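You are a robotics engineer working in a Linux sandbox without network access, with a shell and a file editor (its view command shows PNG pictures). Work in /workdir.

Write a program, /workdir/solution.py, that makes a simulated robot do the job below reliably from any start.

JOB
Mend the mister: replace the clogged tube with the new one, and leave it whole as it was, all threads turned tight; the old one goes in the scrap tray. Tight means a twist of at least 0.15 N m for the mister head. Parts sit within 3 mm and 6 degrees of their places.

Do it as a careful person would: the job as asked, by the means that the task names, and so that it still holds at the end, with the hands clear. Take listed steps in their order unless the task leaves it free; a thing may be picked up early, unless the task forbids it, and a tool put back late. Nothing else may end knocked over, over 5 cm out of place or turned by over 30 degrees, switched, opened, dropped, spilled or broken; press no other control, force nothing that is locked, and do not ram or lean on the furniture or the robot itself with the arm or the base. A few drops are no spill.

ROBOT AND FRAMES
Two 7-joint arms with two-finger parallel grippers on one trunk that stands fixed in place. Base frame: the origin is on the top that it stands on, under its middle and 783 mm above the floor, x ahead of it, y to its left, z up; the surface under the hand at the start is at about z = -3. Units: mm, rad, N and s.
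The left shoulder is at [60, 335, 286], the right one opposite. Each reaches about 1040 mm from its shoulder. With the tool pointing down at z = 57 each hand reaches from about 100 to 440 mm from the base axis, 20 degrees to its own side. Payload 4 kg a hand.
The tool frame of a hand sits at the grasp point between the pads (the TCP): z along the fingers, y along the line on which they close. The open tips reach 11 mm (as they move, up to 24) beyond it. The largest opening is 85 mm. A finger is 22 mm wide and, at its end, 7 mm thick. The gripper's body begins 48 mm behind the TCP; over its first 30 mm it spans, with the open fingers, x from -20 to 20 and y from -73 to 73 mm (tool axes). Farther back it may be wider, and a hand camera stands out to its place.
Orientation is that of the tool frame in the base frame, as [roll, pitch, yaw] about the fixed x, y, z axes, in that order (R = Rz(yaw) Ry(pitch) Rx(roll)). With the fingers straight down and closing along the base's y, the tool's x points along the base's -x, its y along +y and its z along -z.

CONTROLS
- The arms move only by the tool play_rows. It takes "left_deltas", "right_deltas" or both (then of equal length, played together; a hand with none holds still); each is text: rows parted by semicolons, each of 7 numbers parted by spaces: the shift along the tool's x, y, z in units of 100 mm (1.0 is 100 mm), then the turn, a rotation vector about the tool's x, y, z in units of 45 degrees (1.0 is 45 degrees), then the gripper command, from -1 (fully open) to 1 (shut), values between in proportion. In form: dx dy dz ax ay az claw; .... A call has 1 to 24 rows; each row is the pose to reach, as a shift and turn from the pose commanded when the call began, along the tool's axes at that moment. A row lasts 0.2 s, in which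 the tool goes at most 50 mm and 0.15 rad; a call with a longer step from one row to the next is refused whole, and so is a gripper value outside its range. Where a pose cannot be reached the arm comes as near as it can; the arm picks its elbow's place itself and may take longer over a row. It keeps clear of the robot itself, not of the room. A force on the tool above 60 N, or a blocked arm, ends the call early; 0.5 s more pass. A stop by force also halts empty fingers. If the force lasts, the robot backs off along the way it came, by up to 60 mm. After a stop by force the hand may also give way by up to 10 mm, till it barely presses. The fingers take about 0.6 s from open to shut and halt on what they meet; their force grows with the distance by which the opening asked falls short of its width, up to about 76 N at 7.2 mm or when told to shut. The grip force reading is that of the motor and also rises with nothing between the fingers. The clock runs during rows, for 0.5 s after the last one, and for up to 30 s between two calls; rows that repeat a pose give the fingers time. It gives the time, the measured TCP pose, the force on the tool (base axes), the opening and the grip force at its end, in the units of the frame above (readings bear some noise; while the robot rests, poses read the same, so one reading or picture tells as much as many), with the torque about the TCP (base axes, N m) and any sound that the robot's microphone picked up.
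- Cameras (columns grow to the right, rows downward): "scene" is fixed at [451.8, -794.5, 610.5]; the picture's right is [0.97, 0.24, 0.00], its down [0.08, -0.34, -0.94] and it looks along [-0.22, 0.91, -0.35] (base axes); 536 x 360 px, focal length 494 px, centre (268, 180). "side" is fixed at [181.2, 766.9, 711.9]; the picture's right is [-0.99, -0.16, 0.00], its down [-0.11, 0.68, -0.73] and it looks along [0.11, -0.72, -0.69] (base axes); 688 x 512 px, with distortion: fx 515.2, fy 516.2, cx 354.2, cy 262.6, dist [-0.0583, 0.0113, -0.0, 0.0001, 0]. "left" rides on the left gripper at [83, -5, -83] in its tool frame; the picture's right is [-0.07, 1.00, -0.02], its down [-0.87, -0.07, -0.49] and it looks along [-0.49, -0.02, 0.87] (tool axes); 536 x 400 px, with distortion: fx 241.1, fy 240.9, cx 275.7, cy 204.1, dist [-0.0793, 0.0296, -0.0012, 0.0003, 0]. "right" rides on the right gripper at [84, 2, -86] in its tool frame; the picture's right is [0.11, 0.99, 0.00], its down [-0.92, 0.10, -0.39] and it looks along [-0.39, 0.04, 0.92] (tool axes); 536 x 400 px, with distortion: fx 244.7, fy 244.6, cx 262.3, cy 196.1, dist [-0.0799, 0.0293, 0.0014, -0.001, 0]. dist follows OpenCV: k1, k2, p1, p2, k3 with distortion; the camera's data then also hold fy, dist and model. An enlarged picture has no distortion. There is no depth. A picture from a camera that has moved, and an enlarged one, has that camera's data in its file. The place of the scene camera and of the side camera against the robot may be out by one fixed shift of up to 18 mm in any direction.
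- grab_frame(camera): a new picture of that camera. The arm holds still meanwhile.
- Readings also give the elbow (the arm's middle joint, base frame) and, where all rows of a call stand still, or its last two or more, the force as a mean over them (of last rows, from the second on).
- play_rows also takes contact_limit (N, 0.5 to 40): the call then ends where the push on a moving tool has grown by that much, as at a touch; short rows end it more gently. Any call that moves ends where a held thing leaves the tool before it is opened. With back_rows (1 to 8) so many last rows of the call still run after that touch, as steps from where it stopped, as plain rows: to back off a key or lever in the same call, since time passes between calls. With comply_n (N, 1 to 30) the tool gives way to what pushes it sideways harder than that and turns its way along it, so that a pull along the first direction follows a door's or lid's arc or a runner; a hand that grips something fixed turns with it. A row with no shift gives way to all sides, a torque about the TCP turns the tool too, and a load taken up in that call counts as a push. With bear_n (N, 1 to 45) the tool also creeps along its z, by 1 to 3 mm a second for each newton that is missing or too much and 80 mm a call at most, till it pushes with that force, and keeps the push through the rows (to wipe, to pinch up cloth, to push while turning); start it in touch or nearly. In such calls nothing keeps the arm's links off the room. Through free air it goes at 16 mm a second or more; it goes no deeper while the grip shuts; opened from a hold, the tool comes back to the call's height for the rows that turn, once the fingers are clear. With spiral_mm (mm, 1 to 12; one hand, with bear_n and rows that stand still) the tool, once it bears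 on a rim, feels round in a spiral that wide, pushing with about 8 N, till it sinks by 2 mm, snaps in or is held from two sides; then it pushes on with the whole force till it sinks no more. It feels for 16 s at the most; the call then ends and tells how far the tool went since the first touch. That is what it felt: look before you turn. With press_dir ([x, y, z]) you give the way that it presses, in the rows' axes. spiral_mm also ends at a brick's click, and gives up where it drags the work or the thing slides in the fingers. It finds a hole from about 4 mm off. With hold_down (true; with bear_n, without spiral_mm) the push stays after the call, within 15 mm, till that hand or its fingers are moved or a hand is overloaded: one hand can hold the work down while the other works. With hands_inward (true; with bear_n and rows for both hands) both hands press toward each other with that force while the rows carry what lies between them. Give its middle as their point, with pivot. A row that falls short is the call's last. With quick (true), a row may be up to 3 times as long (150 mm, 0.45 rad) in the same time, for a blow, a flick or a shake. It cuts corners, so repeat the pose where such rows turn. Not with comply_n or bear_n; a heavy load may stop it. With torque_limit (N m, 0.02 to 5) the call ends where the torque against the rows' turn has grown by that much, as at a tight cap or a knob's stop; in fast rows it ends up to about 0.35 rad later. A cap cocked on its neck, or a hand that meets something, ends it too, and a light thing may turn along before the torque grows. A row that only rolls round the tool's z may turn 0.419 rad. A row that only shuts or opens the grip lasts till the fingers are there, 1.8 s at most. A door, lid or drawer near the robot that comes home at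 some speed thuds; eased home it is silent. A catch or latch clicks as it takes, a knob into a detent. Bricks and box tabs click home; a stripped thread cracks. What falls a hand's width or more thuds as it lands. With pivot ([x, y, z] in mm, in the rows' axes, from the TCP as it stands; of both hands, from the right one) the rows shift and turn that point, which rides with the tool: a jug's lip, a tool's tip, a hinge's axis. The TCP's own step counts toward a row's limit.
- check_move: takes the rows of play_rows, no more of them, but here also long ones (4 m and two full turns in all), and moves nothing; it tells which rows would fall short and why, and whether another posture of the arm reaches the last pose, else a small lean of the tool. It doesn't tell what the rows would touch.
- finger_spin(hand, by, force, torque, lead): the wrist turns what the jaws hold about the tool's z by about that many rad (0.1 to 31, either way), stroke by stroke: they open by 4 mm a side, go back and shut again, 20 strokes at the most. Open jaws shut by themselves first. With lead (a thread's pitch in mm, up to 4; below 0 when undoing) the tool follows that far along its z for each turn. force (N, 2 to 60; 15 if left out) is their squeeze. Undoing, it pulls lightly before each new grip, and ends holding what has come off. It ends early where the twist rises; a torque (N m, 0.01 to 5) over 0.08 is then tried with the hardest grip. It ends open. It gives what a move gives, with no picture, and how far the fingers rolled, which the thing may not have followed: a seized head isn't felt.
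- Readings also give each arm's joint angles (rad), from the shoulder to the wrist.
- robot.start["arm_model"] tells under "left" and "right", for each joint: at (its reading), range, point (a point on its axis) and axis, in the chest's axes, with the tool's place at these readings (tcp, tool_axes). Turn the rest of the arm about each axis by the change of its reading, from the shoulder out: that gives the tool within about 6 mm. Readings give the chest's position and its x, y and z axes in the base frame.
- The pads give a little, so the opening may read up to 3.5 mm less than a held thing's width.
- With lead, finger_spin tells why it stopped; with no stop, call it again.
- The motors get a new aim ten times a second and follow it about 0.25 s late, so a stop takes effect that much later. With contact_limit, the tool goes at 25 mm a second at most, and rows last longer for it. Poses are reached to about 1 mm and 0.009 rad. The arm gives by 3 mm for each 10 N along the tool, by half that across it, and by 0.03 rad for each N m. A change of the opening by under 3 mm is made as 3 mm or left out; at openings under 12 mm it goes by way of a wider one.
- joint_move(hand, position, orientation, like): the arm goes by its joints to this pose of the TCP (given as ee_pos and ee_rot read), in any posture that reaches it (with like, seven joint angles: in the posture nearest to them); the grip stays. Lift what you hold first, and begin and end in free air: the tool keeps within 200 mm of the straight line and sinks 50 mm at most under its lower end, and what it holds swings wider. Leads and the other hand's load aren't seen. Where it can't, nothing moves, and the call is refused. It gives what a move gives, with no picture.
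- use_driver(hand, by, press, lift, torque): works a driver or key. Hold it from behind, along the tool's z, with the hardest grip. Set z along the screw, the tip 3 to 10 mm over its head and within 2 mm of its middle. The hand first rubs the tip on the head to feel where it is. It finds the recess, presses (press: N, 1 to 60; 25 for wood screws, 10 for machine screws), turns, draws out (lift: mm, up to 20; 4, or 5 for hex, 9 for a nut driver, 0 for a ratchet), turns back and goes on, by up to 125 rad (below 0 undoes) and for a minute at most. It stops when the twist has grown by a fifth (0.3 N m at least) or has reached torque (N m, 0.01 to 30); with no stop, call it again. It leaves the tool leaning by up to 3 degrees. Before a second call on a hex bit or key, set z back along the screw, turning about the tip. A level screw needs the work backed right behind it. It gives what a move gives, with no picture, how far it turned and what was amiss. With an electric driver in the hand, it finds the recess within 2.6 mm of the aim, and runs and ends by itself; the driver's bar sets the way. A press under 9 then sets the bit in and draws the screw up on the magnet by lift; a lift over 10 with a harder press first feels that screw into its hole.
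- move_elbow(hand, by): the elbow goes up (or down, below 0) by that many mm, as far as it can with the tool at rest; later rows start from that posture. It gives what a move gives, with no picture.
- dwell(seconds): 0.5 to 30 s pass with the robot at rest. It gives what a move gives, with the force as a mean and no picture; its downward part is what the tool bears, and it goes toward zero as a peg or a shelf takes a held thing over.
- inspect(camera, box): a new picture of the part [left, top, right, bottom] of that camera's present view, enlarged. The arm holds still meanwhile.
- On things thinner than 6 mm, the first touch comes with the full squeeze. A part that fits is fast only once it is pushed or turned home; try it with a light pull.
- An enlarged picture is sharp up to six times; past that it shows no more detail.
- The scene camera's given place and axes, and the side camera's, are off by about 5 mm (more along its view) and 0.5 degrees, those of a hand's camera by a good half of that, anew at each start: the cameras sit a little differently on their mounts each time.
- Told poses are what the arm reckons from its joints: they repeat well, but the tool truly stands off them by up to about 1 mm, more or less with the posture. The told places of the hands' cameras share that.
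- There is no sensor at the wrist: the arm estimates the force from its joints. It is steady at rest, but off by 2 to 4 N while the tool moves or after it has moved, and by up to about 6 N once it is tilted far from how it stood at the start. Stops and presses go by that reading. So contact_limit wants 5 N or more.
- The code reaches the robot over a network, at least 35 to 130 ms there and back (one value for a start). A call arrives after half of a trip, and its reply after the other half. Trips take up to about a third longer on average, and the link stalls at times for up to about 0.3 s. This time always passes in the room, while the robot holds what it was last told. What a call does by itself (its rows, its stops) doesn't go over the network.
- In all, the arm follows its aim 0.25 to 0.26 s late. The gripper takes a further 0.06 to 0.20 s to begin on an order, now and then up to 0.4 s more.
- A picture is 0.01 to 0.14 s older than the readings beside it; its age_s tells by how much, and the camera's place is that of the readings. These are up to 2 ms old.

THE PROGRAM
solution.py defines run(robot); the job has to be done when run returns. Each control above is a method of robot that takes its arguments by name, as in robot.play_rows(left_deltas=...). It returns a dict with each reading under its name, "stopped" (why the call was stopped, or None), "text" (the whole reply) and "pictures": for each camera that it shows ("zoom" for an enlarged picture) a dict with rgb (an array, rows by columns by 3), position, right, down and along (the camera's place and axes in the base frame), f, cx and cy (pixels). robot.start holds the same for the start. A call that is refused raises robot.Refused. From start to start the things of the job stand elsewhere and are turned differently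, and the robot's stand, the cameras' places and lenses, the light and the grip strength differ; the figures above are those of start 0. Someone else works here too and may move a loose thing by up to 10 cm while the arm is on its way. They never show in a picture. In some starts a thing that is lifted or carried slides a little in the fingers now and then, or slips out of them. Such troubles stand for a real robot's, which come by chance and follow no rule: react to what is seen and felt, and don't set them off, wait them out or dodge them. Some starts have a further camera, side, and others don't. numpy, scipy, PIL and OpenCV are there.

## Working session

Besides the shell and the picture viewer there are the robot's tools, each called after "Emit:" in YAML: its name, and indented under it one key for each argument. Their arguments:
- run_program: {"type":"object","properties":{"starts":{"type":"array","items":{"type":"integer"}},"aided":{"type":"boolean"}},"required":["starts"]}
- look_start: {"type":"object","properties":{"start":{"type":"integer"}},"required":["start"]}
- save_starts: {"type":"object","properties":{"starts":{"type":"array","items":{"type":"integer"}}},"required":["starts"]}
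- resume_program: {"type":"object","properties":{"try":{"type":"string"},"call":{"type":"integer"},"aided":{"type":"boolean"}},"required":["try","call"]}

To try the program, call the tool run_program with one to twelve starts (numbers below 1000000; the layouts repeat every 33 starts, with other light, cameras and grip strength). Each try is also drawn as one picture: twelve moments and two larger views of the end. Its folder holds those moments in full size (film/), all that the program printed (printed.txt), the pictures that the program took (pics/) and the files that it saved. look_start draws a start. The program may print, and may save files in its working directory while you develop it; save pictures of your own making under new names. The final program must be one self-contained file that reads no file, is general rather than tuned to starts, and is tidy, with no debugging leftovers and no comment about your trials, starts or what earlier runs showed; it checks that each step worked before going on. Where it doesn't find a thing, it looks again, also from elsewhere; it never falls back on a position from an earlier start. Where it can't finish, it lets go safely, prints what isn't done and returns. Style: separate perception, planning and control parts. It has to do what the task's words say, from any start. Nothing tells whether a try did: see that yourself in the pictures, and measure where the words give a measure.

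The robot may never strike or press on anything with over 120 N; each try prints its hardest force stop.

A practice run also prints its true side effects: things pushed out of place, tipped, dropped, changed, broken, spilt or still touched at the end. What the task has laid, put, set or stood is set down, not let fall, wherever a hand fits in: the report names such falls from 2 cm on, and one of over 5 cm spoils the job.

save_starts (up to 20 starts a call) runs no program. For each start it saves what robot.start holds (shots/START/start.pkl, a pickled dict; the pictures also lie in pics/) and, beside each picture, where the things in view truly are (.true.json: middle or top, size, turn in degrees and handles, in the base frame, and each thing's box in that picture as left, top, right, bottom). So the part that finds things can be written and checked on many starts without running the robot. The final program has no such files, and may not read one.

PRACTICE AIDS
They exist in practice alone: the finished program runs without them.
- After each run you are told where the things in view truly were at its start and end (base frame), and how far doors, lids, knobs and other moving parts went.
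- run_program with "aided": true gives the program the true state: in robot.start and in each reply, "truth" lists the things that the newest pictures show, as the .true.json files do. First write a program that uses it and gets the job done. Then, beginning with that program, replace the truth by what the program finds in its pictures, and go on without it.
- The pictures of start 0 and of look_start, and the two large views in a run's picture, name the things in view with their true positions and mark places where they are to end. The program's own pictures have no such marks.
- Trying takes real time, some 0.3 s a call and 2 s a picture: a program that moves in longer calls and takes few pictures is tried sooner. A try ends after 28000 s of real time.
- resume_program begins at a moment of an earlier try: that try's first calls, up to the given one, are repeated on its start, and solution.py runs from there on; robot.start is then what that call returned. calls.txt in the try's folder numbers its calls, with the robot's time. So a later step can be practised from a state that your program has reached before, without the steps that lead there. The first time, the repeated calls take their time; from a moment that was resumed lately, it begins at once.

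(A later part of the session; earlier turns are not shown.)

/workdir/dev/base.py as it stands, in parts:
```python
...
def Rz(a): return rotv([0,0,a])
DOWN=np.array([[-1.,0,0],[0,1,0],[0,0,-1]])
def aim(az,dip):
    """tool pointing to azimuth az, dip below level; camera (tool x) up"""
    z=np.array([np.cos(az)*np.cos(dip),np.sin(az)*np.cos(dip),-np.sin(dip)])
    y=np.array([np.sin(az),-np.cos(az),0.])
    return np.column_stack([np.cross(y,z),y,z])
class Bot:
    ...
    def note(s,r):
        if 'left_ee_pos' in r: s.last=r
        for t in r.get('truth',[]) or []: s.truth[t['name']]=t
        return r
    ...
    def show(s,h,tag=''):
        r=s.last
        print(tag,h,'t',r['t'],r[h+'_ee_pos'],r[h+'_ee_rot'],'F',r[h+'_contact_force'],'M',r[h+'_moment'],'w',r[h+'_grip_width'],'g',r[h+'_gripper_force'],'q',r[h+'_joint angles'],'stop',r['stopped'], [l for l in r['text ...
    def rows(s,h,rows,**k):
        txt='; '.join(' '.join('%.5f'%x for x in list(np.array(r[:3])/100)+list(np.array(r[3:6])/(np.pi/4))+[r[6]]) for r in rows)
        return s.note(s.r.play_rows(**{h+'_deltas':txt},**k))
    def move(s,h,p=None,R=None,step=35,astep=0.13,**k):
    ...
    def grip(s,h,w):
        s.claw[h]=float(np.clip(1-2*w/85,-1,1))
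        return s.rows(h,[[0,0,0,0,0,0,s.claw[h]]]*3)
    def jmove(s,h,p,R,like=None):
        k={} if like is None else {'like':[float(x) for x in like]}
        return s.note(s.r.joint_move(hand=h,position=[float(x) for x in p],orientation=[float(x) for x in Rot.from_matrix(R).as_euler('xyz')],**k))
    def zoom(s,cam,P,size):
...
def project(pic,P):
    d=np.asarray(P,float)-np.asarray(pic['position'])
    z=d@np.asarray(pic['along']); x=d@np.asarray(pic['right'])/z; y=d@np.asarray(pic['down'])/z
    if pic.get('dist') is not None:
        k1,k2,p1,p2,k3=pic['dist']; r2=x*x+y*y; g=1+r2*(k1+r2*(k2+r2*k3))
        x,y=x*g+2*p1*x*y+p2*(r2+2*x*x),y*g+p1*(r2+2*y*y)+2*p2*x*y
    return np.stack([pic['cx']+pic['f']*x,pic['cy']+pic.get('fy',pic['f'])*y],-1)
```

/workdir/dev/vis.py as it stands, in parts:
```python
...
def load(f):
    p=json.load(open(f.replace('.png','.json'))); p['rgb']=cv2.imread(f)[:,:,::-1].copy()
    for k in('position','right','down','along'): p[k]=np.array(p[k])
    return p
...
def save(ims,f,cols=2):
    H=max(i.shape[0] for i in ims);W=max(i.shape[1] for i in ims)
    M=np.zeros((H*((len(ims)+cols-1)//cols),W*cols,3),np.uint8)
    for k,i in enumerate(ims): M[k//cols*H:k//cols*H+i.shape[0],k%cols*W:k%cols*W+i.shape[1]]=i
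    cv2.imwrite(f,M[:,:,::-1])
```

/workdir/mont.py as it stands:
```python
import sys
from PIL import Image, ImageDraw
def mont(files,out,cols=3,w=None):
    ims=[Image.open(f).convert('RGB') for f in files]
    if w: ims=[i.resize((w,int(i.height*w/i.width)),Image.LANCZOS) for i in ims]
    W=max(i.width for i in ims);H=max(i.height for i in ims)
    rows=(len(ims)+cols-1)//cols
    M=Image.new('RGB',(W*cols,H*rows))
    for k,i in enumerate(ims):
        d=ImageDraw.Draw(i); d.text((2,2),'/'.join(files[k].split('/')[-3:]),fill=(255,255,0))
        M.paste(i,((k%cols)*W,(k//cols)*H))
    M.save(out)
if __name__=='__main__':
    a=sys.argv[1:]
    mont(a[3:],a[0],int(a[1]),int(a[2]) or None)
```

View /tmp/m.png

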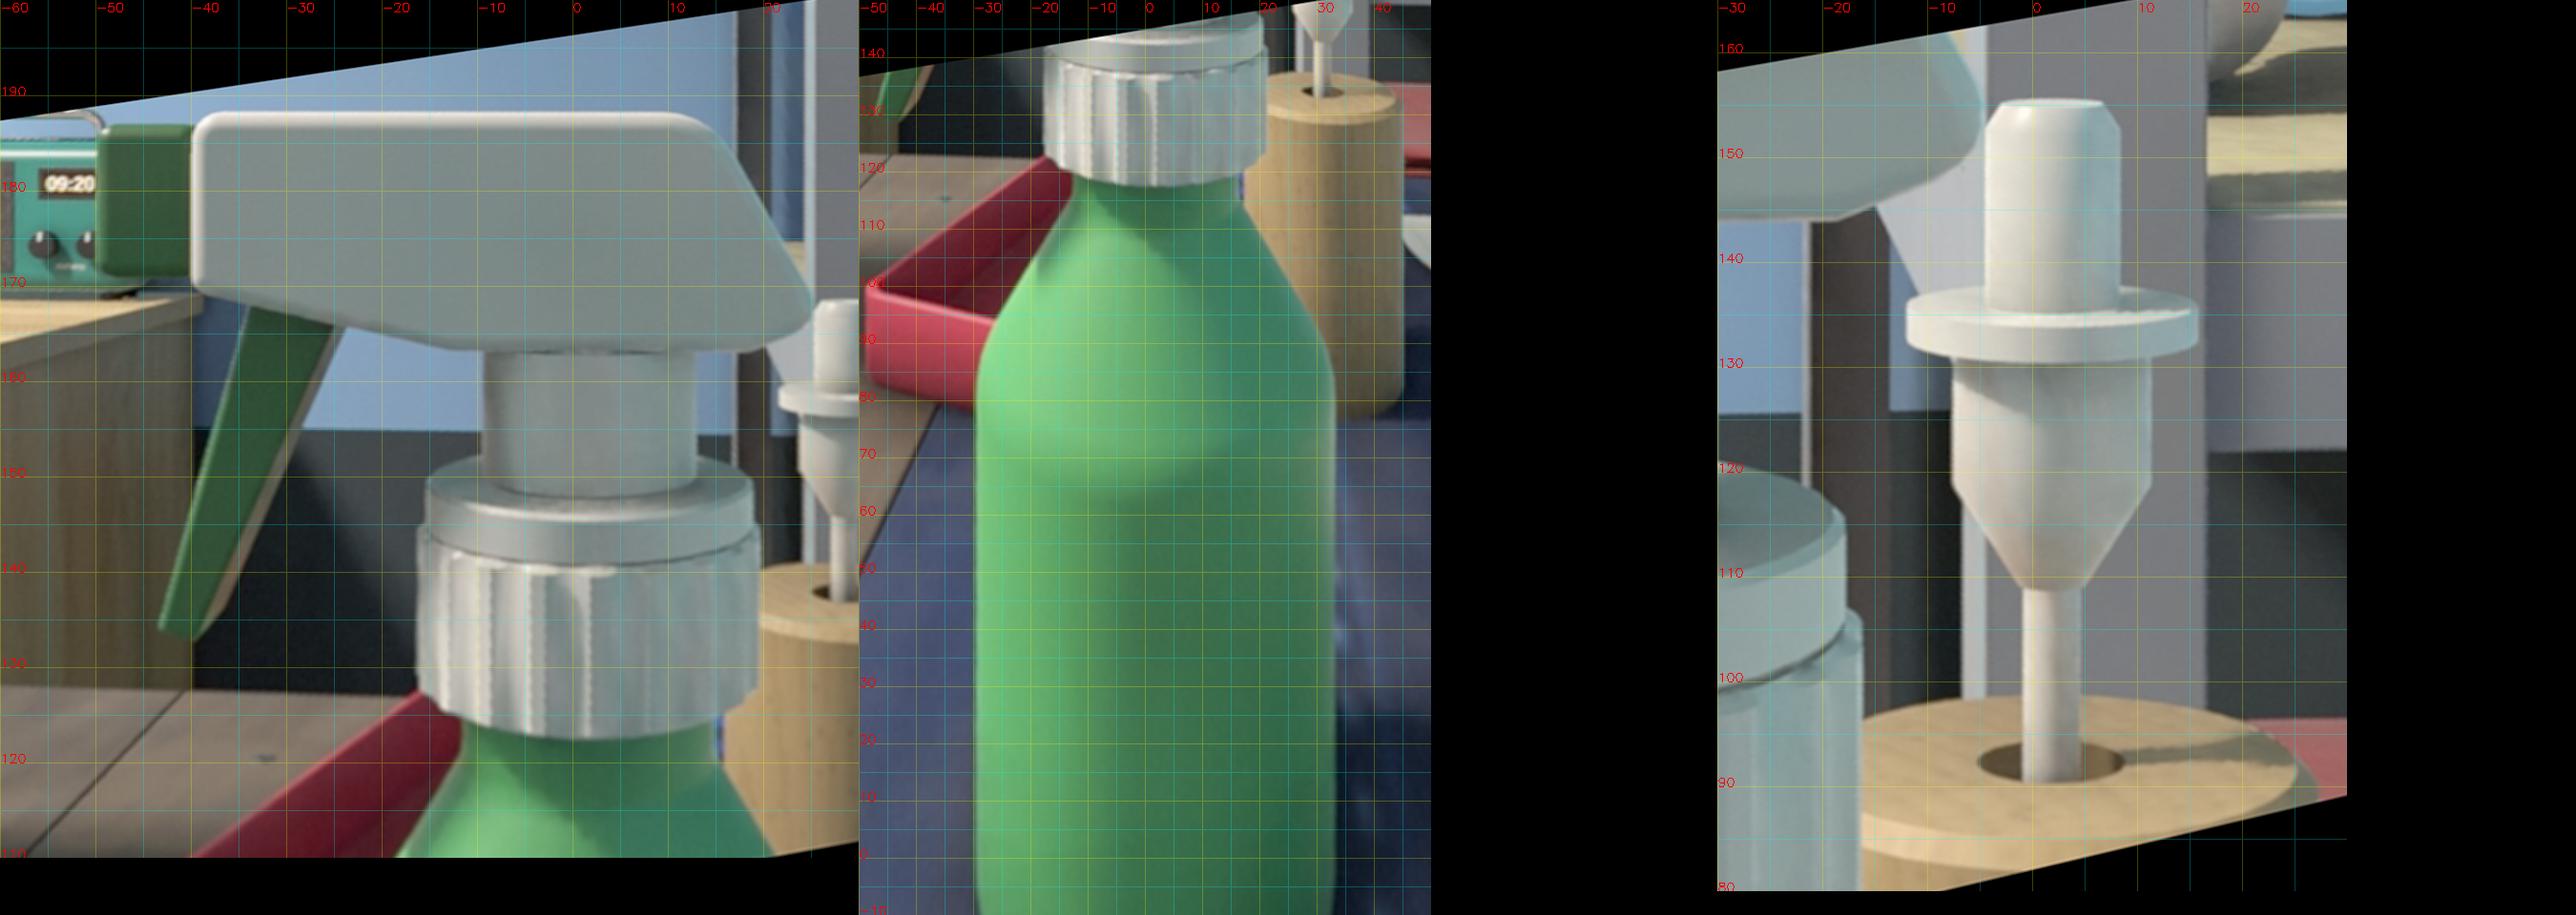

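```bash
cd /workdir; cat >> dev/vis.py <<'E'
def ortho(p,z,xr=(-100,800),yr=(-500,850),k=0.5):
    xs=np.arange(xr[1],xr[0],-1/k); ys=np.arange(yr[1],yr[0],-1/k)
    Y,X=np.meshgrid(ys,xs); P=np.stack([X,Y,np.full_like(X,z)],-1)
    d=P-p['position']; ok=(d@p['along'])>0.5*np.linalg.norm(d,axis=-1)
    uv=project(p,P)-0.5; uv[~ok]=-100
    im=cv2.remap(p['rgb'],uv[...,0].astype('f4'),uv[...,1].astype('f4'),cv2.INTER_LINEAR)
    im=(255*(im/255.)**.7).astype(np.uint8); ov=im.copy()
    for x in range(xr[0],xr[1],100): cv2.line(ov,(0,int((xr[1]-x)*k)),(9999,int((xr[1]-x)*k)),(255,255,0)); cv2.putText(im,str(x),(0,int((xr[1]-x)*k)),0,.4,(255,0,0))
    for y in range(yr[0],yr[1],100): cv2.line(ov,(int((yr[1]-y)*k),0),(int((yr[1]-y)*k),9999),(255,255,0)); cv2.putText(im,str(y),(int((yr[1]-y)*k),12),0,.4,(255,0,0))
    return cv2.addWeighted(im,.8,ov,.2,0)
def truth(s):
    import glob
    th={}
    for f in glob.glob(f'/workdir/shots/{s}/pics/*.true.json'):
        for t in json.load(open(f))['things']: th[t['name']]=t
    return th
E
python3 - <<'E'
import sys,glob; sys.path.insert(0,'dev')
from vis import *
ims=[]
for s in (0,17,28,22):
    for c in('left','side','scene'):
        ims.append(ortho(load(f'shots/{s}/pics/000_{c}.png'),-4))
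save(ims,'/tmp/m.png',3)
for s in range(33):
    t=truth(s)
    o=[s]
    if 'white napkin' in t:
        c=np.array(t['white napkin']['own_corners']); d=c[1]-c[0]; o+=['nap',c[0,:2],c[1,:2],round(np.degrees(np.arctan2(d[1],d[0])))]
    if 'cream shawl' in t:
        c=np.array(t['cream shawl']['own_corners']); d=c[1]-c[0]; o+=['shawl',c[0,:2],round(np.degrees(np.arctan2(d[1],d[0])))]
    o+=['rest',t['iron rest']['centre'][:2],t['iron rest']['yaw'],t['iron rest']['size'],'bottle',t['mister bottle']['centre'][:2]]
    print(*o)
E
```

```text
0 nap [439. 373.] [403.  27.] -96 rest [287.0, -99.0] -99.0 [287.0, 131.0, 28.0] bottle [310.0, 132.0]
1 nap [393. 404.] [382.  57.] -92 rest [275.0, -77.0] -95.0 [283.0, 142.0, 24.0] bottle [357.0, 219.0]
2 shawl [475. -61.] -85 rest [301.0, -48.0] -84.0 [260.0, 132.0, 25.0] bottle [312.0, 206.0]
3 nap [323. 394.] [396.  55.] -78 shawl [ 499. -105.] -82 rest [324.0, -101.0] -81.0 [291.0, 146.0, 26.0] bottle [340.0, 193.0]
4 shawl [453. 101.] -92 rest [282.0, 137.0] -92.0 [263.0, 129.0, 25.0] bottle [279.0, 337.0]
5 shawl [447.  -3.] -83 rest [273.0, 4.0] -82.0 [289.0, 132.0, 25.0] bottle [236.0, 219.0]
6 nap [284. 608.] [361. 269.] -77 shawl [466. 111.] -81 rest [290.0, 74.0] -95.0 [251.0, 137.0, 26.0] bottle [260.0, 351.0]
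7 nap [406. 289.] [370. -57.] -96 rest [282.0, -207.0] -90.0 [250.0, 142.0, 27.0] bottle [273.0, 78.0]
8 nap [345. 354.] [350.   7.] -89 rest [267.0, -154.0] -89.0 [257.0, 134.0, 27.0] bottle [213.0, 90.0]
9 nap [394. 308.] [379. -39.] -92 rest [279.0, -194.0] -101.0 [259.0, 143.0, 25.0] bottle [328.0, 149.0]
10 nap [309. 392.] [369.  50.] -80 shawl [ 466. -114.] -84 rest [291.0, -103.0] -83.0 [254.0, 146.0, 25.0] bottle [258.0, 158.0]
11 nap [323. 367.] [359.  22.] -84 shawl [ 444. -148.] -88 rest [307.0, -150.0] -91.0 [270.0, 133.0, 26.0] bottle [282.0, 56.0]
12 rest [304.0, -53.0] -93.0 [278.0, 140.0, 28.0] bottle [340.0, 203.0]
13 nap [414. 350.] [379.   5.] -96 rest [263.0, -122.0] -99.0 [266.0, 143.0, 25.0] bottle [284.0, 157.0]
14 nap [421. 270.] [370. -74.] -98 rest [249.0, -195.0] -102.0 [287.0, 136.0, 27.0] bottle [323.0, -6.0]
15 nap [368. 345.] [356.  -2.] -92 rest [262.0, -151.0] -89.0 [251.0, 138.0, 25.0] bottle [280.0, 70.0]
16 rest [356.0, -176.0] -93.0 [255.0, 135.0, 25.0] bottle [366.0, 131.0]
17 nap [418. 293.] [391. -53.] -94 rest [278.0, -183.0] -98.0 [283.0, 146.0, 26.0] bottle [299.0, 72.0]
18 shawl [ 414. -112.] -98 rest [247.0, -61.0] -97.0 [288.0, 138.0, 25.0] bottle [290.0, 220.0]
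19 nap [348. 412.] [369.  66.] -87 shawl [ 447. -108.] -90 rest [275.0, -78.0] -90.0 [272.0, 142.0, 27.0] bottle [301.0, 110.0]
20 nap [388. 304.] [367. -43.] -93 rest [256.0, -174.0] -97.0 [249.0, 143.0, 26.0] bottle [256.0, 4.0]
21 nap [333. 381.] [391.  38.] -80 shawl [ 488. -126.] -84 rest [314.0, -114.0] -84.0 [267.0, 132.0, 28.0] bottle [281.0, 67.0]
22 nap [264. 651.] [323. 309.] -80 shawl [420. 145.] -84 rest [245.0, 156.0] -84.0 [282.0, 136.0, 25.0] bottle [204.0, 414.0]
23 nap [332. 340.] [357.  -6.] -86 shawl [ 438. -178.] -89 rest [266.0, -151.0] -89.0 [284.0, 129.0, 27.0] bottle [246.0, 36.0]
24 nap [330. 380.] [337.  33.] -89 rest [245.0, -112.0] -95.0 [250.0, 147.0, 25.0] bottle [269.0, 129.0]
25 nap [396. 298.] [371. -48.] -94 rest [278.0, -198.0] -103.0 [253.0, 139.0, 27.0] bottle [305.0, 81.0]
26 nap [346. 376.] [396.  33.] -82 shawl [ 488. -134.] -86 rest [314.0, -118.0] -85.0 [279.0, 129.0, 25.0] bottle [295.0, 83.0]
27 nap [351. 334.] [363. -12.] -88 shawl [ 436. -188.] -92 rest [282.0, -171.0] -95.0 [257.0, 143.0, 25.0] bottle [289.0, 43.0]
28 nap [294. 387.] [382.  51.] -75 shawl [ 493. -104.] -79 rest [338.0, -140.0] -80.0 [285.0, 138.0, 26.0] bottle [323.0, 138.0]
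29 nap [372. 341.] [381.  -6.] -89 rest [283.0, -147.0] -92.0 [278.0, 137.0, 28.0] bottle [272.0, 80.0]
30 nap [424. 381.] [396.  35.] -95 shawl [ 450. -148.] -98 rest [284.0, -94.0] -98.0 [274.0, 138.0, 28.0] bottle [293.0, 136.0]
31 nap [420. 345.] [389.  -1.] -95 rest [273.0, -140.0] -97.0 [288.0, 128.0, 24.0] bottle [363.0, 161.0]
32 nap [336. 353.] [371.   8.] -84 rest [283.0, -140.0] -88.0 [259.0, 136.0, 27.0] bottle [242.0, 122.0]
```

View /tmp/m.png

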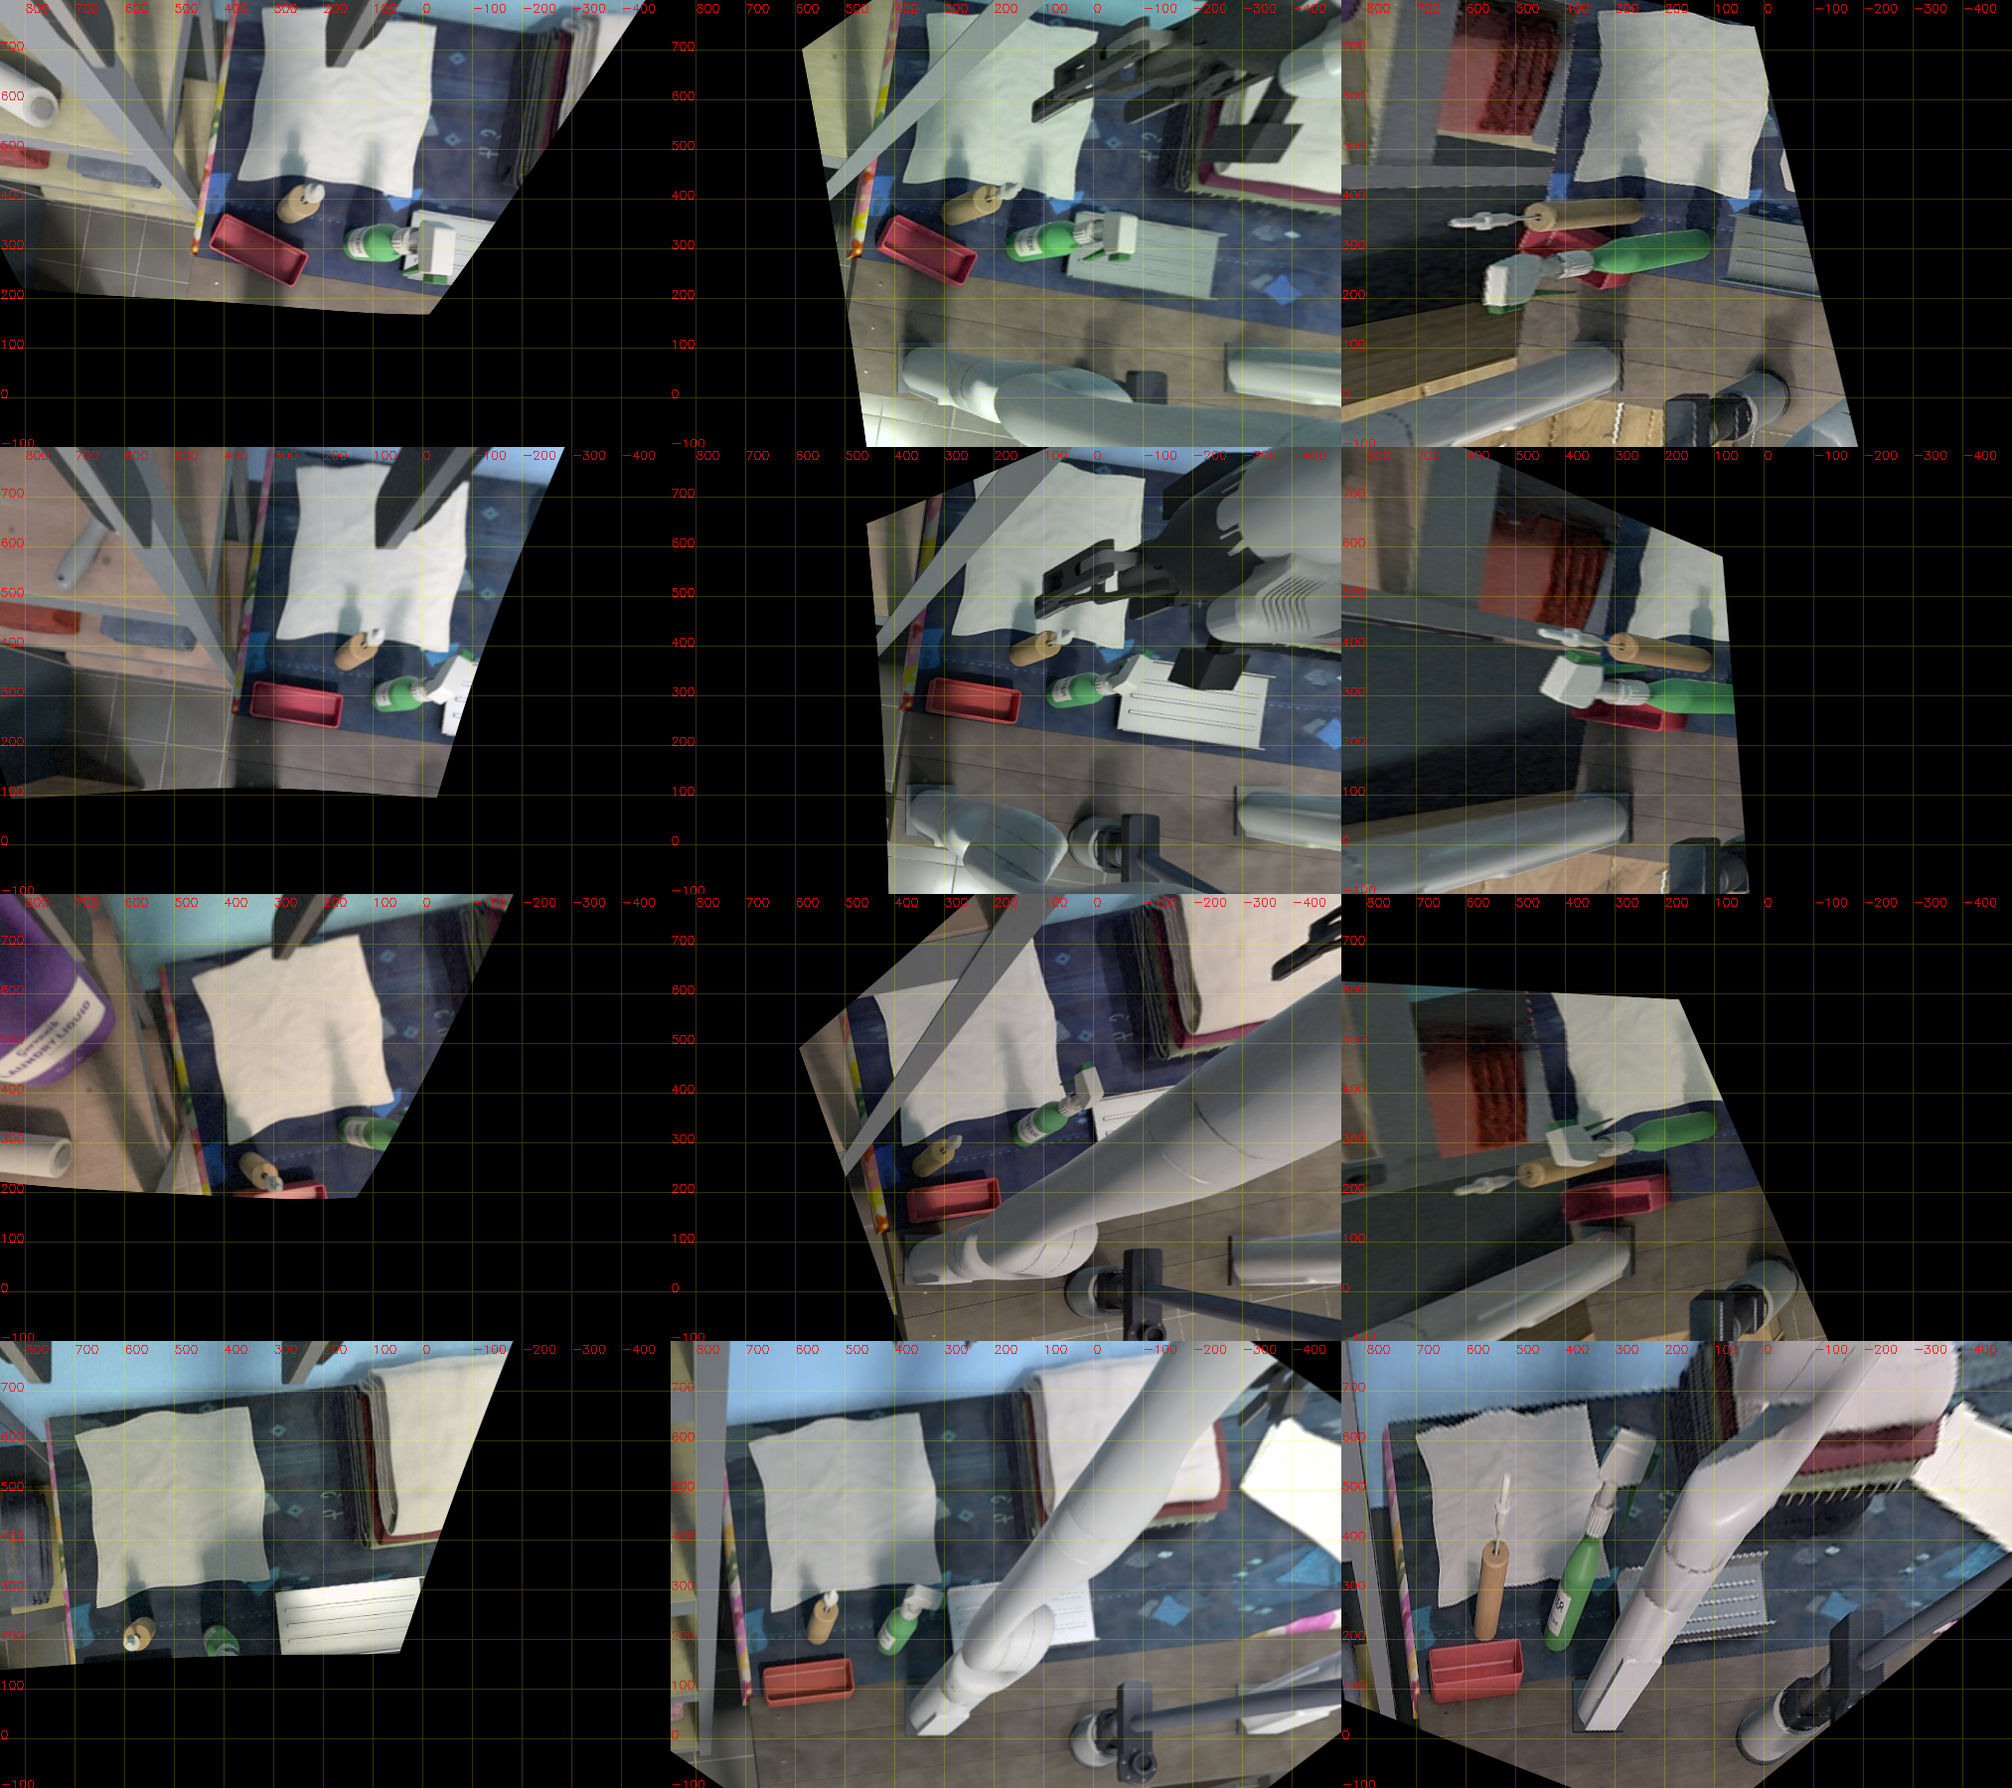

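```bash
cd /workdir; cat > dev/kin.py <<'E'
class Chain:
    def __init__(s,start,hand):
        m=start['arm_model'][hand]; C=np.array(start['chest axes']).T; c=np.array(start['chest position'])
        s.at=np.array(m['at']); s.lo,s.hi=np.array(m['range']).T
        s.point=np.array(m['point'])@C.T+c; ax=np.array(m['axis'])@C.T; s.axis=ax/np.linalg.norm(ax,axis=1,keepdims=True)
        s.tcp=C@np.array(m['tcp'])+c; s.R=Rot.from_matrix(C@np.array(m['tool_axes']).T).as_matrix()
        s.K=np.array([np.cross(np.eye(3),a) for a in s.axis]); s.K2=s.K@s.K
    def fk(s,q):
        q=np.atleast_2d(q); n=len(q); R=np.tile(np.eye(3),(n,1,1)); t=np.zeros((n,3)); P=[];A=[]
        for j in range(7):
            p=R@s.point[j]+t; P.append(p); A.append(R@s.axis[j])
            d=(q[:,j]-s.at[j])[:,None,None]
            R=R@(np.eye(3)+np.sin(d)*s.K[j]+(1-np.cos(d))*s.K2[j]); t=p-R@s.point[j]
        return R@s.tcp+t,R@s.R,np.stack(P,1),np.stack(A,1)
    def ik(s,p,R,q,iters=40,margin=0.03):
        q=np.atleast_2d(q).astype(float).copy()
        for i in range(iters):
            t,Rt,P,A=s.fk(q)
            e=np.concatenate([(p-t)/300,Rot.from_matrix(R@Rt.transpose(0,2,1)).as_rotvec()],1)
            J=np.concatenate([np.cross(A,t[:,None]-P)/300,A],2).transpose(0,2,1)
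            dq=(J.transpose(0,2,1)@np.linalg.solve(J@J.transpose(0,2,1)+1e-3*np.eye(6),e[...,None]))[...,0]
            dq/=np.maximum(1,np.abs(dq).max(1,keepdims=True)/0.5)
            q=np.clip(q+dq,s.lo+margin,s.hi-margin)
        return q,np.linalg.norm(e,axis=1)<2e-3
    def best(s,p,R,n=200,cost=None):
        rng=np.random.default_rng(0)
        q,ok=s.ik(np.array(p,float),R,rng.uniform(s.lo,s.hi,(n,7))*[.5,.5,.5,1,1,1,1])
        q=q[ok]; P=s.fk(q)[2]
        c=-P[:,3,2]/100+.3*(q[:,[0,2,4]]**2).sum(1)+(cost(q) if cost else .3*q[:,6]**2)
        return q[np.argsort(c)]
E
python3 - <<'E'
import sys,pickle; sys.path.insert(0,'dev')
from vis import *
exec(open('dev/kin.py').read())
np.set_printoptions(precision=2,suppress=True,linewidth=150)
st=pickle.load(open('shots/0/start.pkl','rb'))
Rr=Chain(st,'right');L=Chain(st,'left')
print(Rr.fk([-0.688, 2.14, -1.269, 2.405, -0.485, -0.49, 2.707])[0],[304.4, 39.0, 79.3])
print(L.fk([-1.492, -0.773, -1.47, 2.072, -0.81, 1.283, -2.702])[0],[310.4, 132.2, 180.2])
for s in (0,20,8,22,4):
  B=np.array(truth(s)['mister bottle']['centre']);B[2]=0
  for az in (70,85,100,120,150):
    q=Rr.best(B+[0,0,72],aim(np.radians(az),np.radians(12)))
    print(s,az,len(q),q[0] if len(q) else '',Rr.fk(q[0])[2][0,[3,5]].ravel() if len(q) else '')
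  for z in (170,50,300):
    q=L.best(B+[0,0,z],Rz(np.pi)@DOWN); print('  left',z,len(q),q[0] if len(q) else '')
E
```

```text
[[303.99  39.26  79.86]] [304.4, 39.0, 79.3]
[[309.59 132.31 179.82]] [310.4, 132.2, 180.2]
0 70 102 [ 0.83  1.31 -0.05  2.43  0.38 -1.9   0.26] [ 338.68  -34.46  396.17  206.63 -152.53  136.39]
0 85 94 [ 0.61  1.23 -0.01  2.31  0.84 -1.62  0.31] [ 388.39 -107.35  426.3   283.8  -169.59  136.38]
0 100 119 [ 0.49  1.18 -0.01  2.11  1.23 -1.4   0.14] [ 406.   -153.24  447.59  362.74 -166.09  136.42]
0 120 126 [ 0.55  1.18  0.14  1.77  1.61 -1.49 -0.18] [ 394.59 -129.35  443.71  461.48 -130.08  136.48]
0 150 105 [ 0.67  1.34  0.27  1.17  1.9  -1.85 -0.49] [383.88 -78.65 381.22 572.2  -19.26 136.53]
  left 170 127 [ 0.56  0.22 -0.13  2.11  0.04  0.81 -0.71]
  left 50 140 [ 0.72  0.51  0.07  2.26 -0.09  0.37 -0.57]
  left 300 116 [ 0.38  0.06 -0.3   1.83  0.02  1.26 -0.69]
20 70 0  
20 85 0  
20 100 123 [ 0.15  1.26  0.01  2.37  1.5  -1.38  0.51] [ 457.72 -277.06  412.71  308.75 -294.11  136.34]
20 120 129 [ 0.28  1.17  0.1   2.08  1.84 -1.42  0.13] [ 434.8  -228.9   448.3   407.52 -258.08  136.42]
20 150 114 [ 0.48  1.21  0.16  1.61  2.18 -1.67 -0.18] [ 412.69 -153.37  432.6   518.23 -147.22  136.48]
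  left 170 129 [ 0.95  0.34 -0.1   1.93  0.04  0.87 -1.07]
  left 50 143 [ 1.09  0.58  0.09  2.07 -0.11  0.49 -0.92]
  left 300 121 [ 0.84  0.2  -0.23  1.66  0.05  1.28 -1.08]
8 70 0  
8 85 0  
8 100 107 [ 0.52  1.29 -0.01  2.41  1.16 -1.56  0.52] [ 412.9  -133.42  403.98  265.75 -208.11  136.33]
8 120 116 [ 0.48  1.18  0.    2.11  1.59 -1.36  0.15] [ 407.5  -156.12  447.48  364.52 -172.08  136.41]
8 150 111 [ 0.67  1.21  0.16  1.61  2.   -1.63 -0.23] [372.34 -88.88 432.32 475.22 -61.23 136.49]
  left 170 126 [ 0.75  0.16 -0.28  2.2   0.06  0.79 -1.07]
  left 50 148 [ 1.1   0.47  0.13  2.37 -0.21  0.3  -0.79]
  left 300 122 [ 0.46 -0.02 -0.53  1.9  -0.01  1.26 -0.98]
22 70 91 [ 1.48  1.19 -0.    1.73 -0.28 -1.14  0.07] [101.71  58.4  442.72 100.63 129.48 136.43]
22 85 113 [ 1.25  1.19 -0.08  1.74  0.2  -1.14  0.03] [186.79  39.69 442.21 177.79 112.42 136.44]
22 100 133 [ 1.05  1.22 -0.16  1.63  0.69 -1.03 -0.07] [261.32   9.43 432.28 256.73 115.91 136.46]
22 120 141 [ 1.01  1.28 -0.02  1.32  1.26 -1.13 -0.52] [280.16   8.12 405.84 355.44 151.91 136.54]
22 150 143 [ 1.02  1.71  0.73  0.16  1.06 -1.65 -1.29] [284.28  20.45 221.25 466.1  262.6  136.59]
  left 170 58 [-0.17 -0.15  0.32  2.5   0.07  0.78  0.44]
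  left 50 0 
  left 300 132 [-0.17 -0.36  0.23  2.15  0.08  1.34  0.37]
4 70 78 [ 1.21  1.17 -0.08  1.93 -0.04 -1.33  0.08] [200.18  31.73 449.21 175.63  52.48 136.43]
4 85 121 [ 1.    1.18 -0.12  1.89  0.43 -1.24  0.07] [274.92  -6.1  447.32 252.79  35.42 136.43]
4 100 145 [ 0.89  1.19 -0.06  1.74  0.88 -1.18 -0.13] [309.39 -29.33 442.59 331.72  38.92 136.47]
4 120 126 [ 0.92  1.26  0.16  1.39  1.3  -1.36 -0.52] [307.86 -14.07 412.08 430.43  74.91 136.54]
4 150 134 [ 0.91  1.62  0.52  0.42  1.34 -1.81 -1.09] [322.81  -1.87 263.25 541.12 185.64 136.59]
  left 170 111 [-0.01  0.    0.03  2.37 -0.    0.76  0.04]
  left 50 0 
  left 300 118 [ 0.02 -0.2   0.04  2.06  0.01  1.28  0.02]
```

```bash
cd /workdir; cat > dev/e3.py <<'E'
def tr(b,*names):
    for n in names:
        t=b.truth.get(n)
        if t: print('    ',n,t['centre'],t['yaw'],t['tilt'],t['foot_top_z'])
def run(robot):
    b=Bot(robot); L=Chain(robot.start,'left'); Rr=Chain(robot.start,'right')
    B=np.array([310,132,-3.]); T=np.array([378,268,-3.])
    az=np.radians(100); R=aim(az,np.radians(12)); u=np.array([np.cos(az),np.sin(az),0])
    p=B-u*70+[0,0,230]; q=Rr.best(p,R)[0]; print(q)
    b.jmove('right',p,R,q); b.show('right','jm')
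    b.move('right',B-u*70+[0,0,80],R); b.show('right')
    b.move('right',B-u*6+[0,0,73],R,step=15); b.show('right')
    b.grip('right',58); b.show('right')
    b.note(robot.grab_frame(camera='right'))
    Rh=Rz(np.radians(-5))@DOWN
    b.grip('left',45)
    p=B+[0,0,260]; q=L.best(p,Rh,cost=lambda q:-q[:,6])[0]; print(q)
    b.jmove('left',p,Rh,q); b.show('left','jm')
    b.move('left',B+[0,0,186],Rh,step=15); b.show('left')
    b.grip('left',0); b.show('left')
    b.zoom('side',B+[0,0,160],260)
    for i in range(5):
        b.rows('left',[[0,0,0,0,0,-k*0.2,1] for k in range(1,6)]); b.show('left'); b.show('right','      ')
        b.note(robot.grab_frame(camera='right')); tr(b,'mister head','mister bottle')
    b.zoom('side',B+[0,0,160],260)
E
cat dev/base.py dev/kin.py dev/e3.py > solution.py
```

```text
(no output)
```

Emit:
run_program:
  starts: [0]
  aided: true

```text
start 0: the program ran to its end; ended at 46 s after 22 calls; force stops 0; side effects: ms bottle is still touched; ms head is still touched; picture: runs/006_start0/film.png
truly, at the start (base frame, mm): mister bottle middle [310.0, 132.0, 66.0], turned 161.0 degrees; new tube middle [378.0, 268.0, 78.0], turned -28.0 degrees; mister head middle [295.0, 134.0, 154.0], turned -5.0 degrees; scrap top [297.0, 335.0, 1.0], turned -116.0 degrees; tube holder middle [378.0, 268.0, 43.0], turned -114.0 degrees; scrap tray middle [297.0, 335.0, 13.0], turned -116.0 degrees; iron rest middle [287.0, -99.0, 11.0], turned -99.0 degrees; lid middle [756.0, 572.0, 382.0], turned -115.0 degrees; lint roller middle [549.0, 742.0, 141.0], turned -121.0 degrees; white napkin middle [600.0, 168.0, -2.0], its own corners [[439.0, 373.0, -2.0], [403.0, 27.0, -2.0], [743.0, -21.0, -1.0], [780.0, 324.0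, -2.0]], 100% lying open
truly, at the end (base frame, mm): mister bottle middle [311.0, 132.0, 66.0], turned 160.0 degrees; new tube middle [378.0, 268.0, 78.0], turned -28.0 degrees; mister head middle [307.0, 147.0, 157.0], turned -78.0 degrees; scrap top [297.0, 335.0, 1.0], turned -116.0 degrees; tube holder middle [378.0, 268.0, 43.0], turned -114.0 degrees; scrap tray middle [297.0, 335.0, 13.0], turned -116.0 degrees; iron rest middle [287.0, -99.0, 11.0], turned -99.0 degrees; white napkin middle [600.0, 168.0, -2.0], its own corners [[439.0, 373.0, -2.0], [403.0, 27.0, -2.0], [743.0, -21.0, -1.0], [780.0, 324.0, -2.0]], 100% lying open
0.0 0 [-3.0, 134.0]
 left t 40.8 [310.1, 132.2, 183.9] [3.14, 0.005, -1.225] F [-0.8, 1.8, 7.3] M [-0.02, 0.07, -0.1] w 25.6 g 75.6 q [0.721, 0.195, 0.065, 2.087, -0.014, 0.866, 0.576] stop None ["left joints allow a turn about the tool's z of: [2.618, -5.061]"]
       right t 40.8 [310.8, 126.5, 70.1] [-3.141, -1.358, 1.745] F [-1.6, -2.0, 3.3] M [-0.26, -0.08, -0.22] w 61.9 g 28.9 q [0.332, 1.196, -0.185, 2.105, 1.278, -1.23, 0.199] stop None ["left joints allow a turn about the tool's z of: [2.618, -5.061]"]
     mister head [316.0, 118.0, 155.0] 110.0 0 [123.0, 187.0]
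     mister bottle [310.0, 133.0, 66.0] 160.0 0 [-3.0, 134.0]
 left t 42.4 [309.9, 132.3, 184.4] [-3.138, 0.002, -0.23] F [0.0, 3.1, 4.3] M [-0.28, -0.29, -0.1] w 25.6 g 75.6 q [0.895, 0.192, 0.267, 2.094, -0.065, 0.866, -0.361] stop None ["left joints allow a turn about the tool's z of: [3.665, -4.014]"]
       right t 42.4 [310.7, 126.3, 70.1] [3.133, -1.363, 1.756] F [-3.0, -0.5, 4.0] M [0.55, -0.17, -0.22] w 61.9 g 28.7 q [0.33, 1.201, -0.185, 2.103, 1.279, -1.234, 0.204] stop None ["left joints allow a turn about the tool's z of: [3.665, -4.014]"]
     mister head [325.0, 129.0, 156.0] 167.0 0 [123.0, 188.0]
     mister bottle [310.0, 133.0, 66.0] 160.0 0 [-3.0, 134.0]
 left t 44.1 [310.2, 132.6, 184.8] [-3.14, 0.002, 0.773] F [-2.6, 1.6, 6.6] M [0.07, -0.35, -0.03] w 25.6 g 75.8 q [1.012, 0.195, 0.41, 2.098, -0.103, 0.869, -1.314] stop None ["left joints allow a turn about the tool's z of: [5.934, -3.142]"]
       right t 44.1 [310.8, 126.3, 70.1] [-3.138, -1.36, 1.744] F [-1.1, -1.6, 3.8] M [-0.2, -0.18, -0.05] w 61.9 g 29.3 q [0.332, 1.197, -0.185, 2.103, 1.279, -1.232, 0.199] stop None ["left joints allow a turn about the tool's z of: [5.934, -3.142]"]
     mister head [321.0, 143.0, 156.0] -136.0 0 [124.0, 188.0]
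     mister bottle [310.0, 132.0, 66.0] 160.0 0 [-3.0, 134.0]
 left t 45.7 [309.9, 132.5, 185.4] [3.142, 0.0, 1.777] F [-2.5, 2.9, 6.4] M [-0.16, -0.23, -0.15] w 25.6 g 75.8 q [1.183, 0.206, 0.614, 2.103, -0.154, 0.874, -2.257] stop None ["left joints allow a turn about the tool's z of: [5.585, -2.094]"]
       right t 45.7 [310.9, 126.2, 70.1] [-3.135, -1.36, 1.738] F [-1.2, 0.1, 3.5] M [0.2, -0.23, 0.02] w 61.9 g 29.0 q [0.33, 1.197, -0.185, 2.103, 1.279, -1.23, 0.197] stop None ["left joints allow a turn about the tool's z of: [5.585, -2.094]"]
     mister head [308.0, 147.0, 157.0] -78.0 0 [125.0, 189.0]
     mister bottle [311.0, 132.0, 66.0] 160.0 0 [-3.0, 134.0]
```

```bash
cd /workdir; d=$(ls -d runs/* | tail -1); cat $d/printed.txt; python3 mont.py /tmp/m.png 4 500 $(ls $d/pics/*.png | grep -v 000_| head -16)
```

```text
[ 0.21574243  0.72676877 -0.09957051  2.25427855  1.5004786  -1.28035037
 -0.1611478 ]
jm right t 10.6 [322.6, 63.1, 227.0] [3.141, -1.363, 1.749] F [-1.4, 1.3, -1.8] M [0.28, 0.03, -0.11] w 85.1 g 0.1 q [0.195, 0.731, -0.127, 2.248, 1.508, -1.264, -0.162] stop None []
 right t 12.2 [321.5, 62.4, 76.8] [3.138, -1.365, 1.743] F [-2.9, -0.8, -0.8] M [0.1, -0.09, -0.23] w 85.1 g 0.0 q [0.202, 1.182, -0.108, 2.161, 1.436, -1.286, 0.213] stop None ["right joints allow a turn about the tool's z of: [3.316, -2.793]"]
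 right t 13.8 [310.9, 126.7, 70.1] [-3.141, -1.356, 1.745] F [-1.4, -0.4, -1.4] M [0.21, -0.01, -0.14] w 85.1 g 0.1 q [0.333, 1.196, -0.185, 2.105, 1.276, -1.229, 0.199] stop None ["right joints allow a turn about the tool's z of: [6.283, -2.967]"]
 right t 15.3 [310.6, 126.6, 70.1] [3.14, -1.358, 1.749] F [-1.6, -0.6, 1.6] M [0.13, -0.08, -0.16] w 61.9 g 28.9 q [0.333, 1.196, -0.185, 2.105, 1.278, -1.23, 0.201] stop None ["right joints allow a turn about the tool's z of: [6.283, -2.967]"]
[ 0.48418179  0.09485151 -0.1984327   1.9336769   0.02082648  1.11508493
  2.53784708]
jm left t 33.5 [310.3, 132.0, 257.4] [-3.14, -0.002, 3.054] F [-0.4, 0.3, 1.5] M [-0.01, 0.0, -0.02] w 45.2 g 0.1 q [0.405, 0.099, -0.281, 1.93, 0.028, 1.117, 2.531] stop None []
 left t 35.1 [309.5, 131.8, 182.3] [3.138, 0.002, 3.054] F [-1.2, 0.6, 0.4] M [-0.11, -0.08, 0.04] w 45.2 g 0.0 q [0.49, 0.206, -0.213, 2.087, 0.063, 0.855, 2.491] stop None ["left joints allow a turn about the tool's z of: [1.92, -6.283]"]
 left t 36.7 [309.4, 132.6, 182.9] [3.136, 0.004, 3.054] F [-0.9, 2.2, 1.3] M [-0.1, -0.08, 0.05] w 25.6 g 76.1 q [0.49, 0.204, -0.211, 2.087, 0.065, 0.857, 2.489] stop None ["left joints allow a turn about the tool's z of: [1.92, -6.283]"]
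 left t 38.4 [309.6, 132.6, 183.4] [3.14, 0.003, -2.225] F [-1.8, 2.1, 1.6] M [0.31, -0.1, -0.03] w 25.6 g 75.9 q [0.607, 0.197, -0.072, 2.089, 0.023, 0.859, 1.532] stop None ["left joints allow a turn about the tool's z of: [1.571, -6.109]"]
       right t 38.4 [310.7, 126.5, 70.1] [-3.141, -1.358, 1.747] F [-2.0, 0.6, 2.7] M [-0.09, -0.48, 0.03] w 61.9 g 29.6 q [0.332, 1.197, -0.185, 2.103, 1.279, -1.23, 0.199] stop None ["left joints allow a turn about the tool's z of: [1.571, -6.109]"]
     mister head [301.0, 121.0, 155.0] 52.0 0 [122.0, 187.0]
     mister bottle [310.0, 133.0, 66.0] 160.0 0 [-3.0, 134.0]
 left t 40.8 [310.1, 132.2, 183.9] [3.14, 0.005, -1.225] F [-0.8, 1.8, 7.3] M [-0.02, 0.07, -0.1] w 25.6 g 75.6 q [0.721, 0.195, 0.065, 2.087, -0.014, 0.866, 0.576] stop None ["left joints allow a turn about the tool's z of: [2.618, -5.061]"]
       right t 40.8 [310.8, 126.5, 70.1] [-3.141, -1.358, 1.745] F [-1.6, -2.0, 3.3] M [-0.26, -0.08, -0.22] w 61.9 g 28.9 q [0.332, 1.196, -0.185, 2.105, 1.278, -1.23, 0.199] stop None ["left joints allow a turn about the tool's z of: [2.618, -5.061]"]
     mister head [316.0, 118.0, 155.0] 110.0 0 [123.0, 187.0]
     mister bottle [310.0, 133.0, 66.0] 160.0 0 [-3.0, 134.0]
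 left t 42.4 [309.9, 132.3, 184.4] [-3.138, 0.002, -0.23] F [0.0, 3.1, 4.3] M [-0.28, -0.29, -0.1] w 25.6 g 75.6 q [0.895, 0.192, 0.267, 2.094, -0.065, 0.866, -0.361] stop None ["left joints allow a turn about the tool's z of: [3.665, -4.014]"]
       right t 42.4 [310.7, 126.3, 70.1] [3.133, -1.363, 1.756] F [-3.0, -0.5, 4.0] M [0.55, -0.17, -0.22] w 61.9 g 28.7 q [0.33, 1.201, -0.185, 2.103, 1.279, -1.234, 0.204] stop None ["left joints allow a turn about the tool's z of: [3.665, -4.014]"]
     mister head [325.0, 129.0, 156.0] 167.0 0 [123.0, 188.0]
     mister bottle [310.0, 133.0, 66.0] 160.0 0 [-3.0, 134.0]
 left t 44.1 [310.2, 132.6, 184.8] [-3.14, 0.002, 0.773] F [-2.6, 1.6, 6.6] M [0.07, -0.35, -0.03] w 25.6 g 75.8 q [1.012, 0.195, 0.41, 2.098, -0.103, 0.869, -1.314] stop None ["left joints allow a turn about the tool's z of: [5.934, -3.142]"]
       right t 44.1 [310.8, 126.3, 70.1] [-3.138, -1.36, 1.744] F [-1.1, -1.6, 3.8] M [-0.2, -0.18, -0.05] w 61.9 g 29.3 q [0.332, 1.197, -0.185, 2.103, 1.279, -1.232, 0.199] stop None ["left joints allow a turn about the tool's z of: [5.934, -3.142]"]
     mister head [321.0, 143.0, 156.0] -136.0 0 [124.0, 188.0]
     mister bottle [310.0, 132.0, 66.0] 160.0 0 [-3.0, 134.0]
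 left t 45.7 [309.9, 132.5, 185.4] [3.142, 0.0, 1.777] F [-2.5, 2.9, 6.4] M [-0.16, -0.23, -0.15] w 25.6 g 75.8 q [1.183, 0.206, 0.614, 2.103, -0.154, 0.874, -2.257] stop None ["left joints allow a turn about the tool's z of: [5.585, -2.094]"]
       right t 45.7 [310.9, 126.2, 70.1] [-3.135, -1.36, 1.738] F [-1.2, 0.1, 3.5] M [0.2, -0.23, 0.02] w 61.9 g 29.0 q [0.33, 1.197, -0.185, 2.103, 1.279, -1.23, 0.197] stop None ["left joints allow a turn about the tool's z of: [5.585, -2.094]"]
     mister head [308.0, 147.0, 157.0] -78.0 0 [125.0, 189.0]
     mister bottle [311.0, 132.0, 66.0] 160.0 0 [-3.0, 134.0]
```

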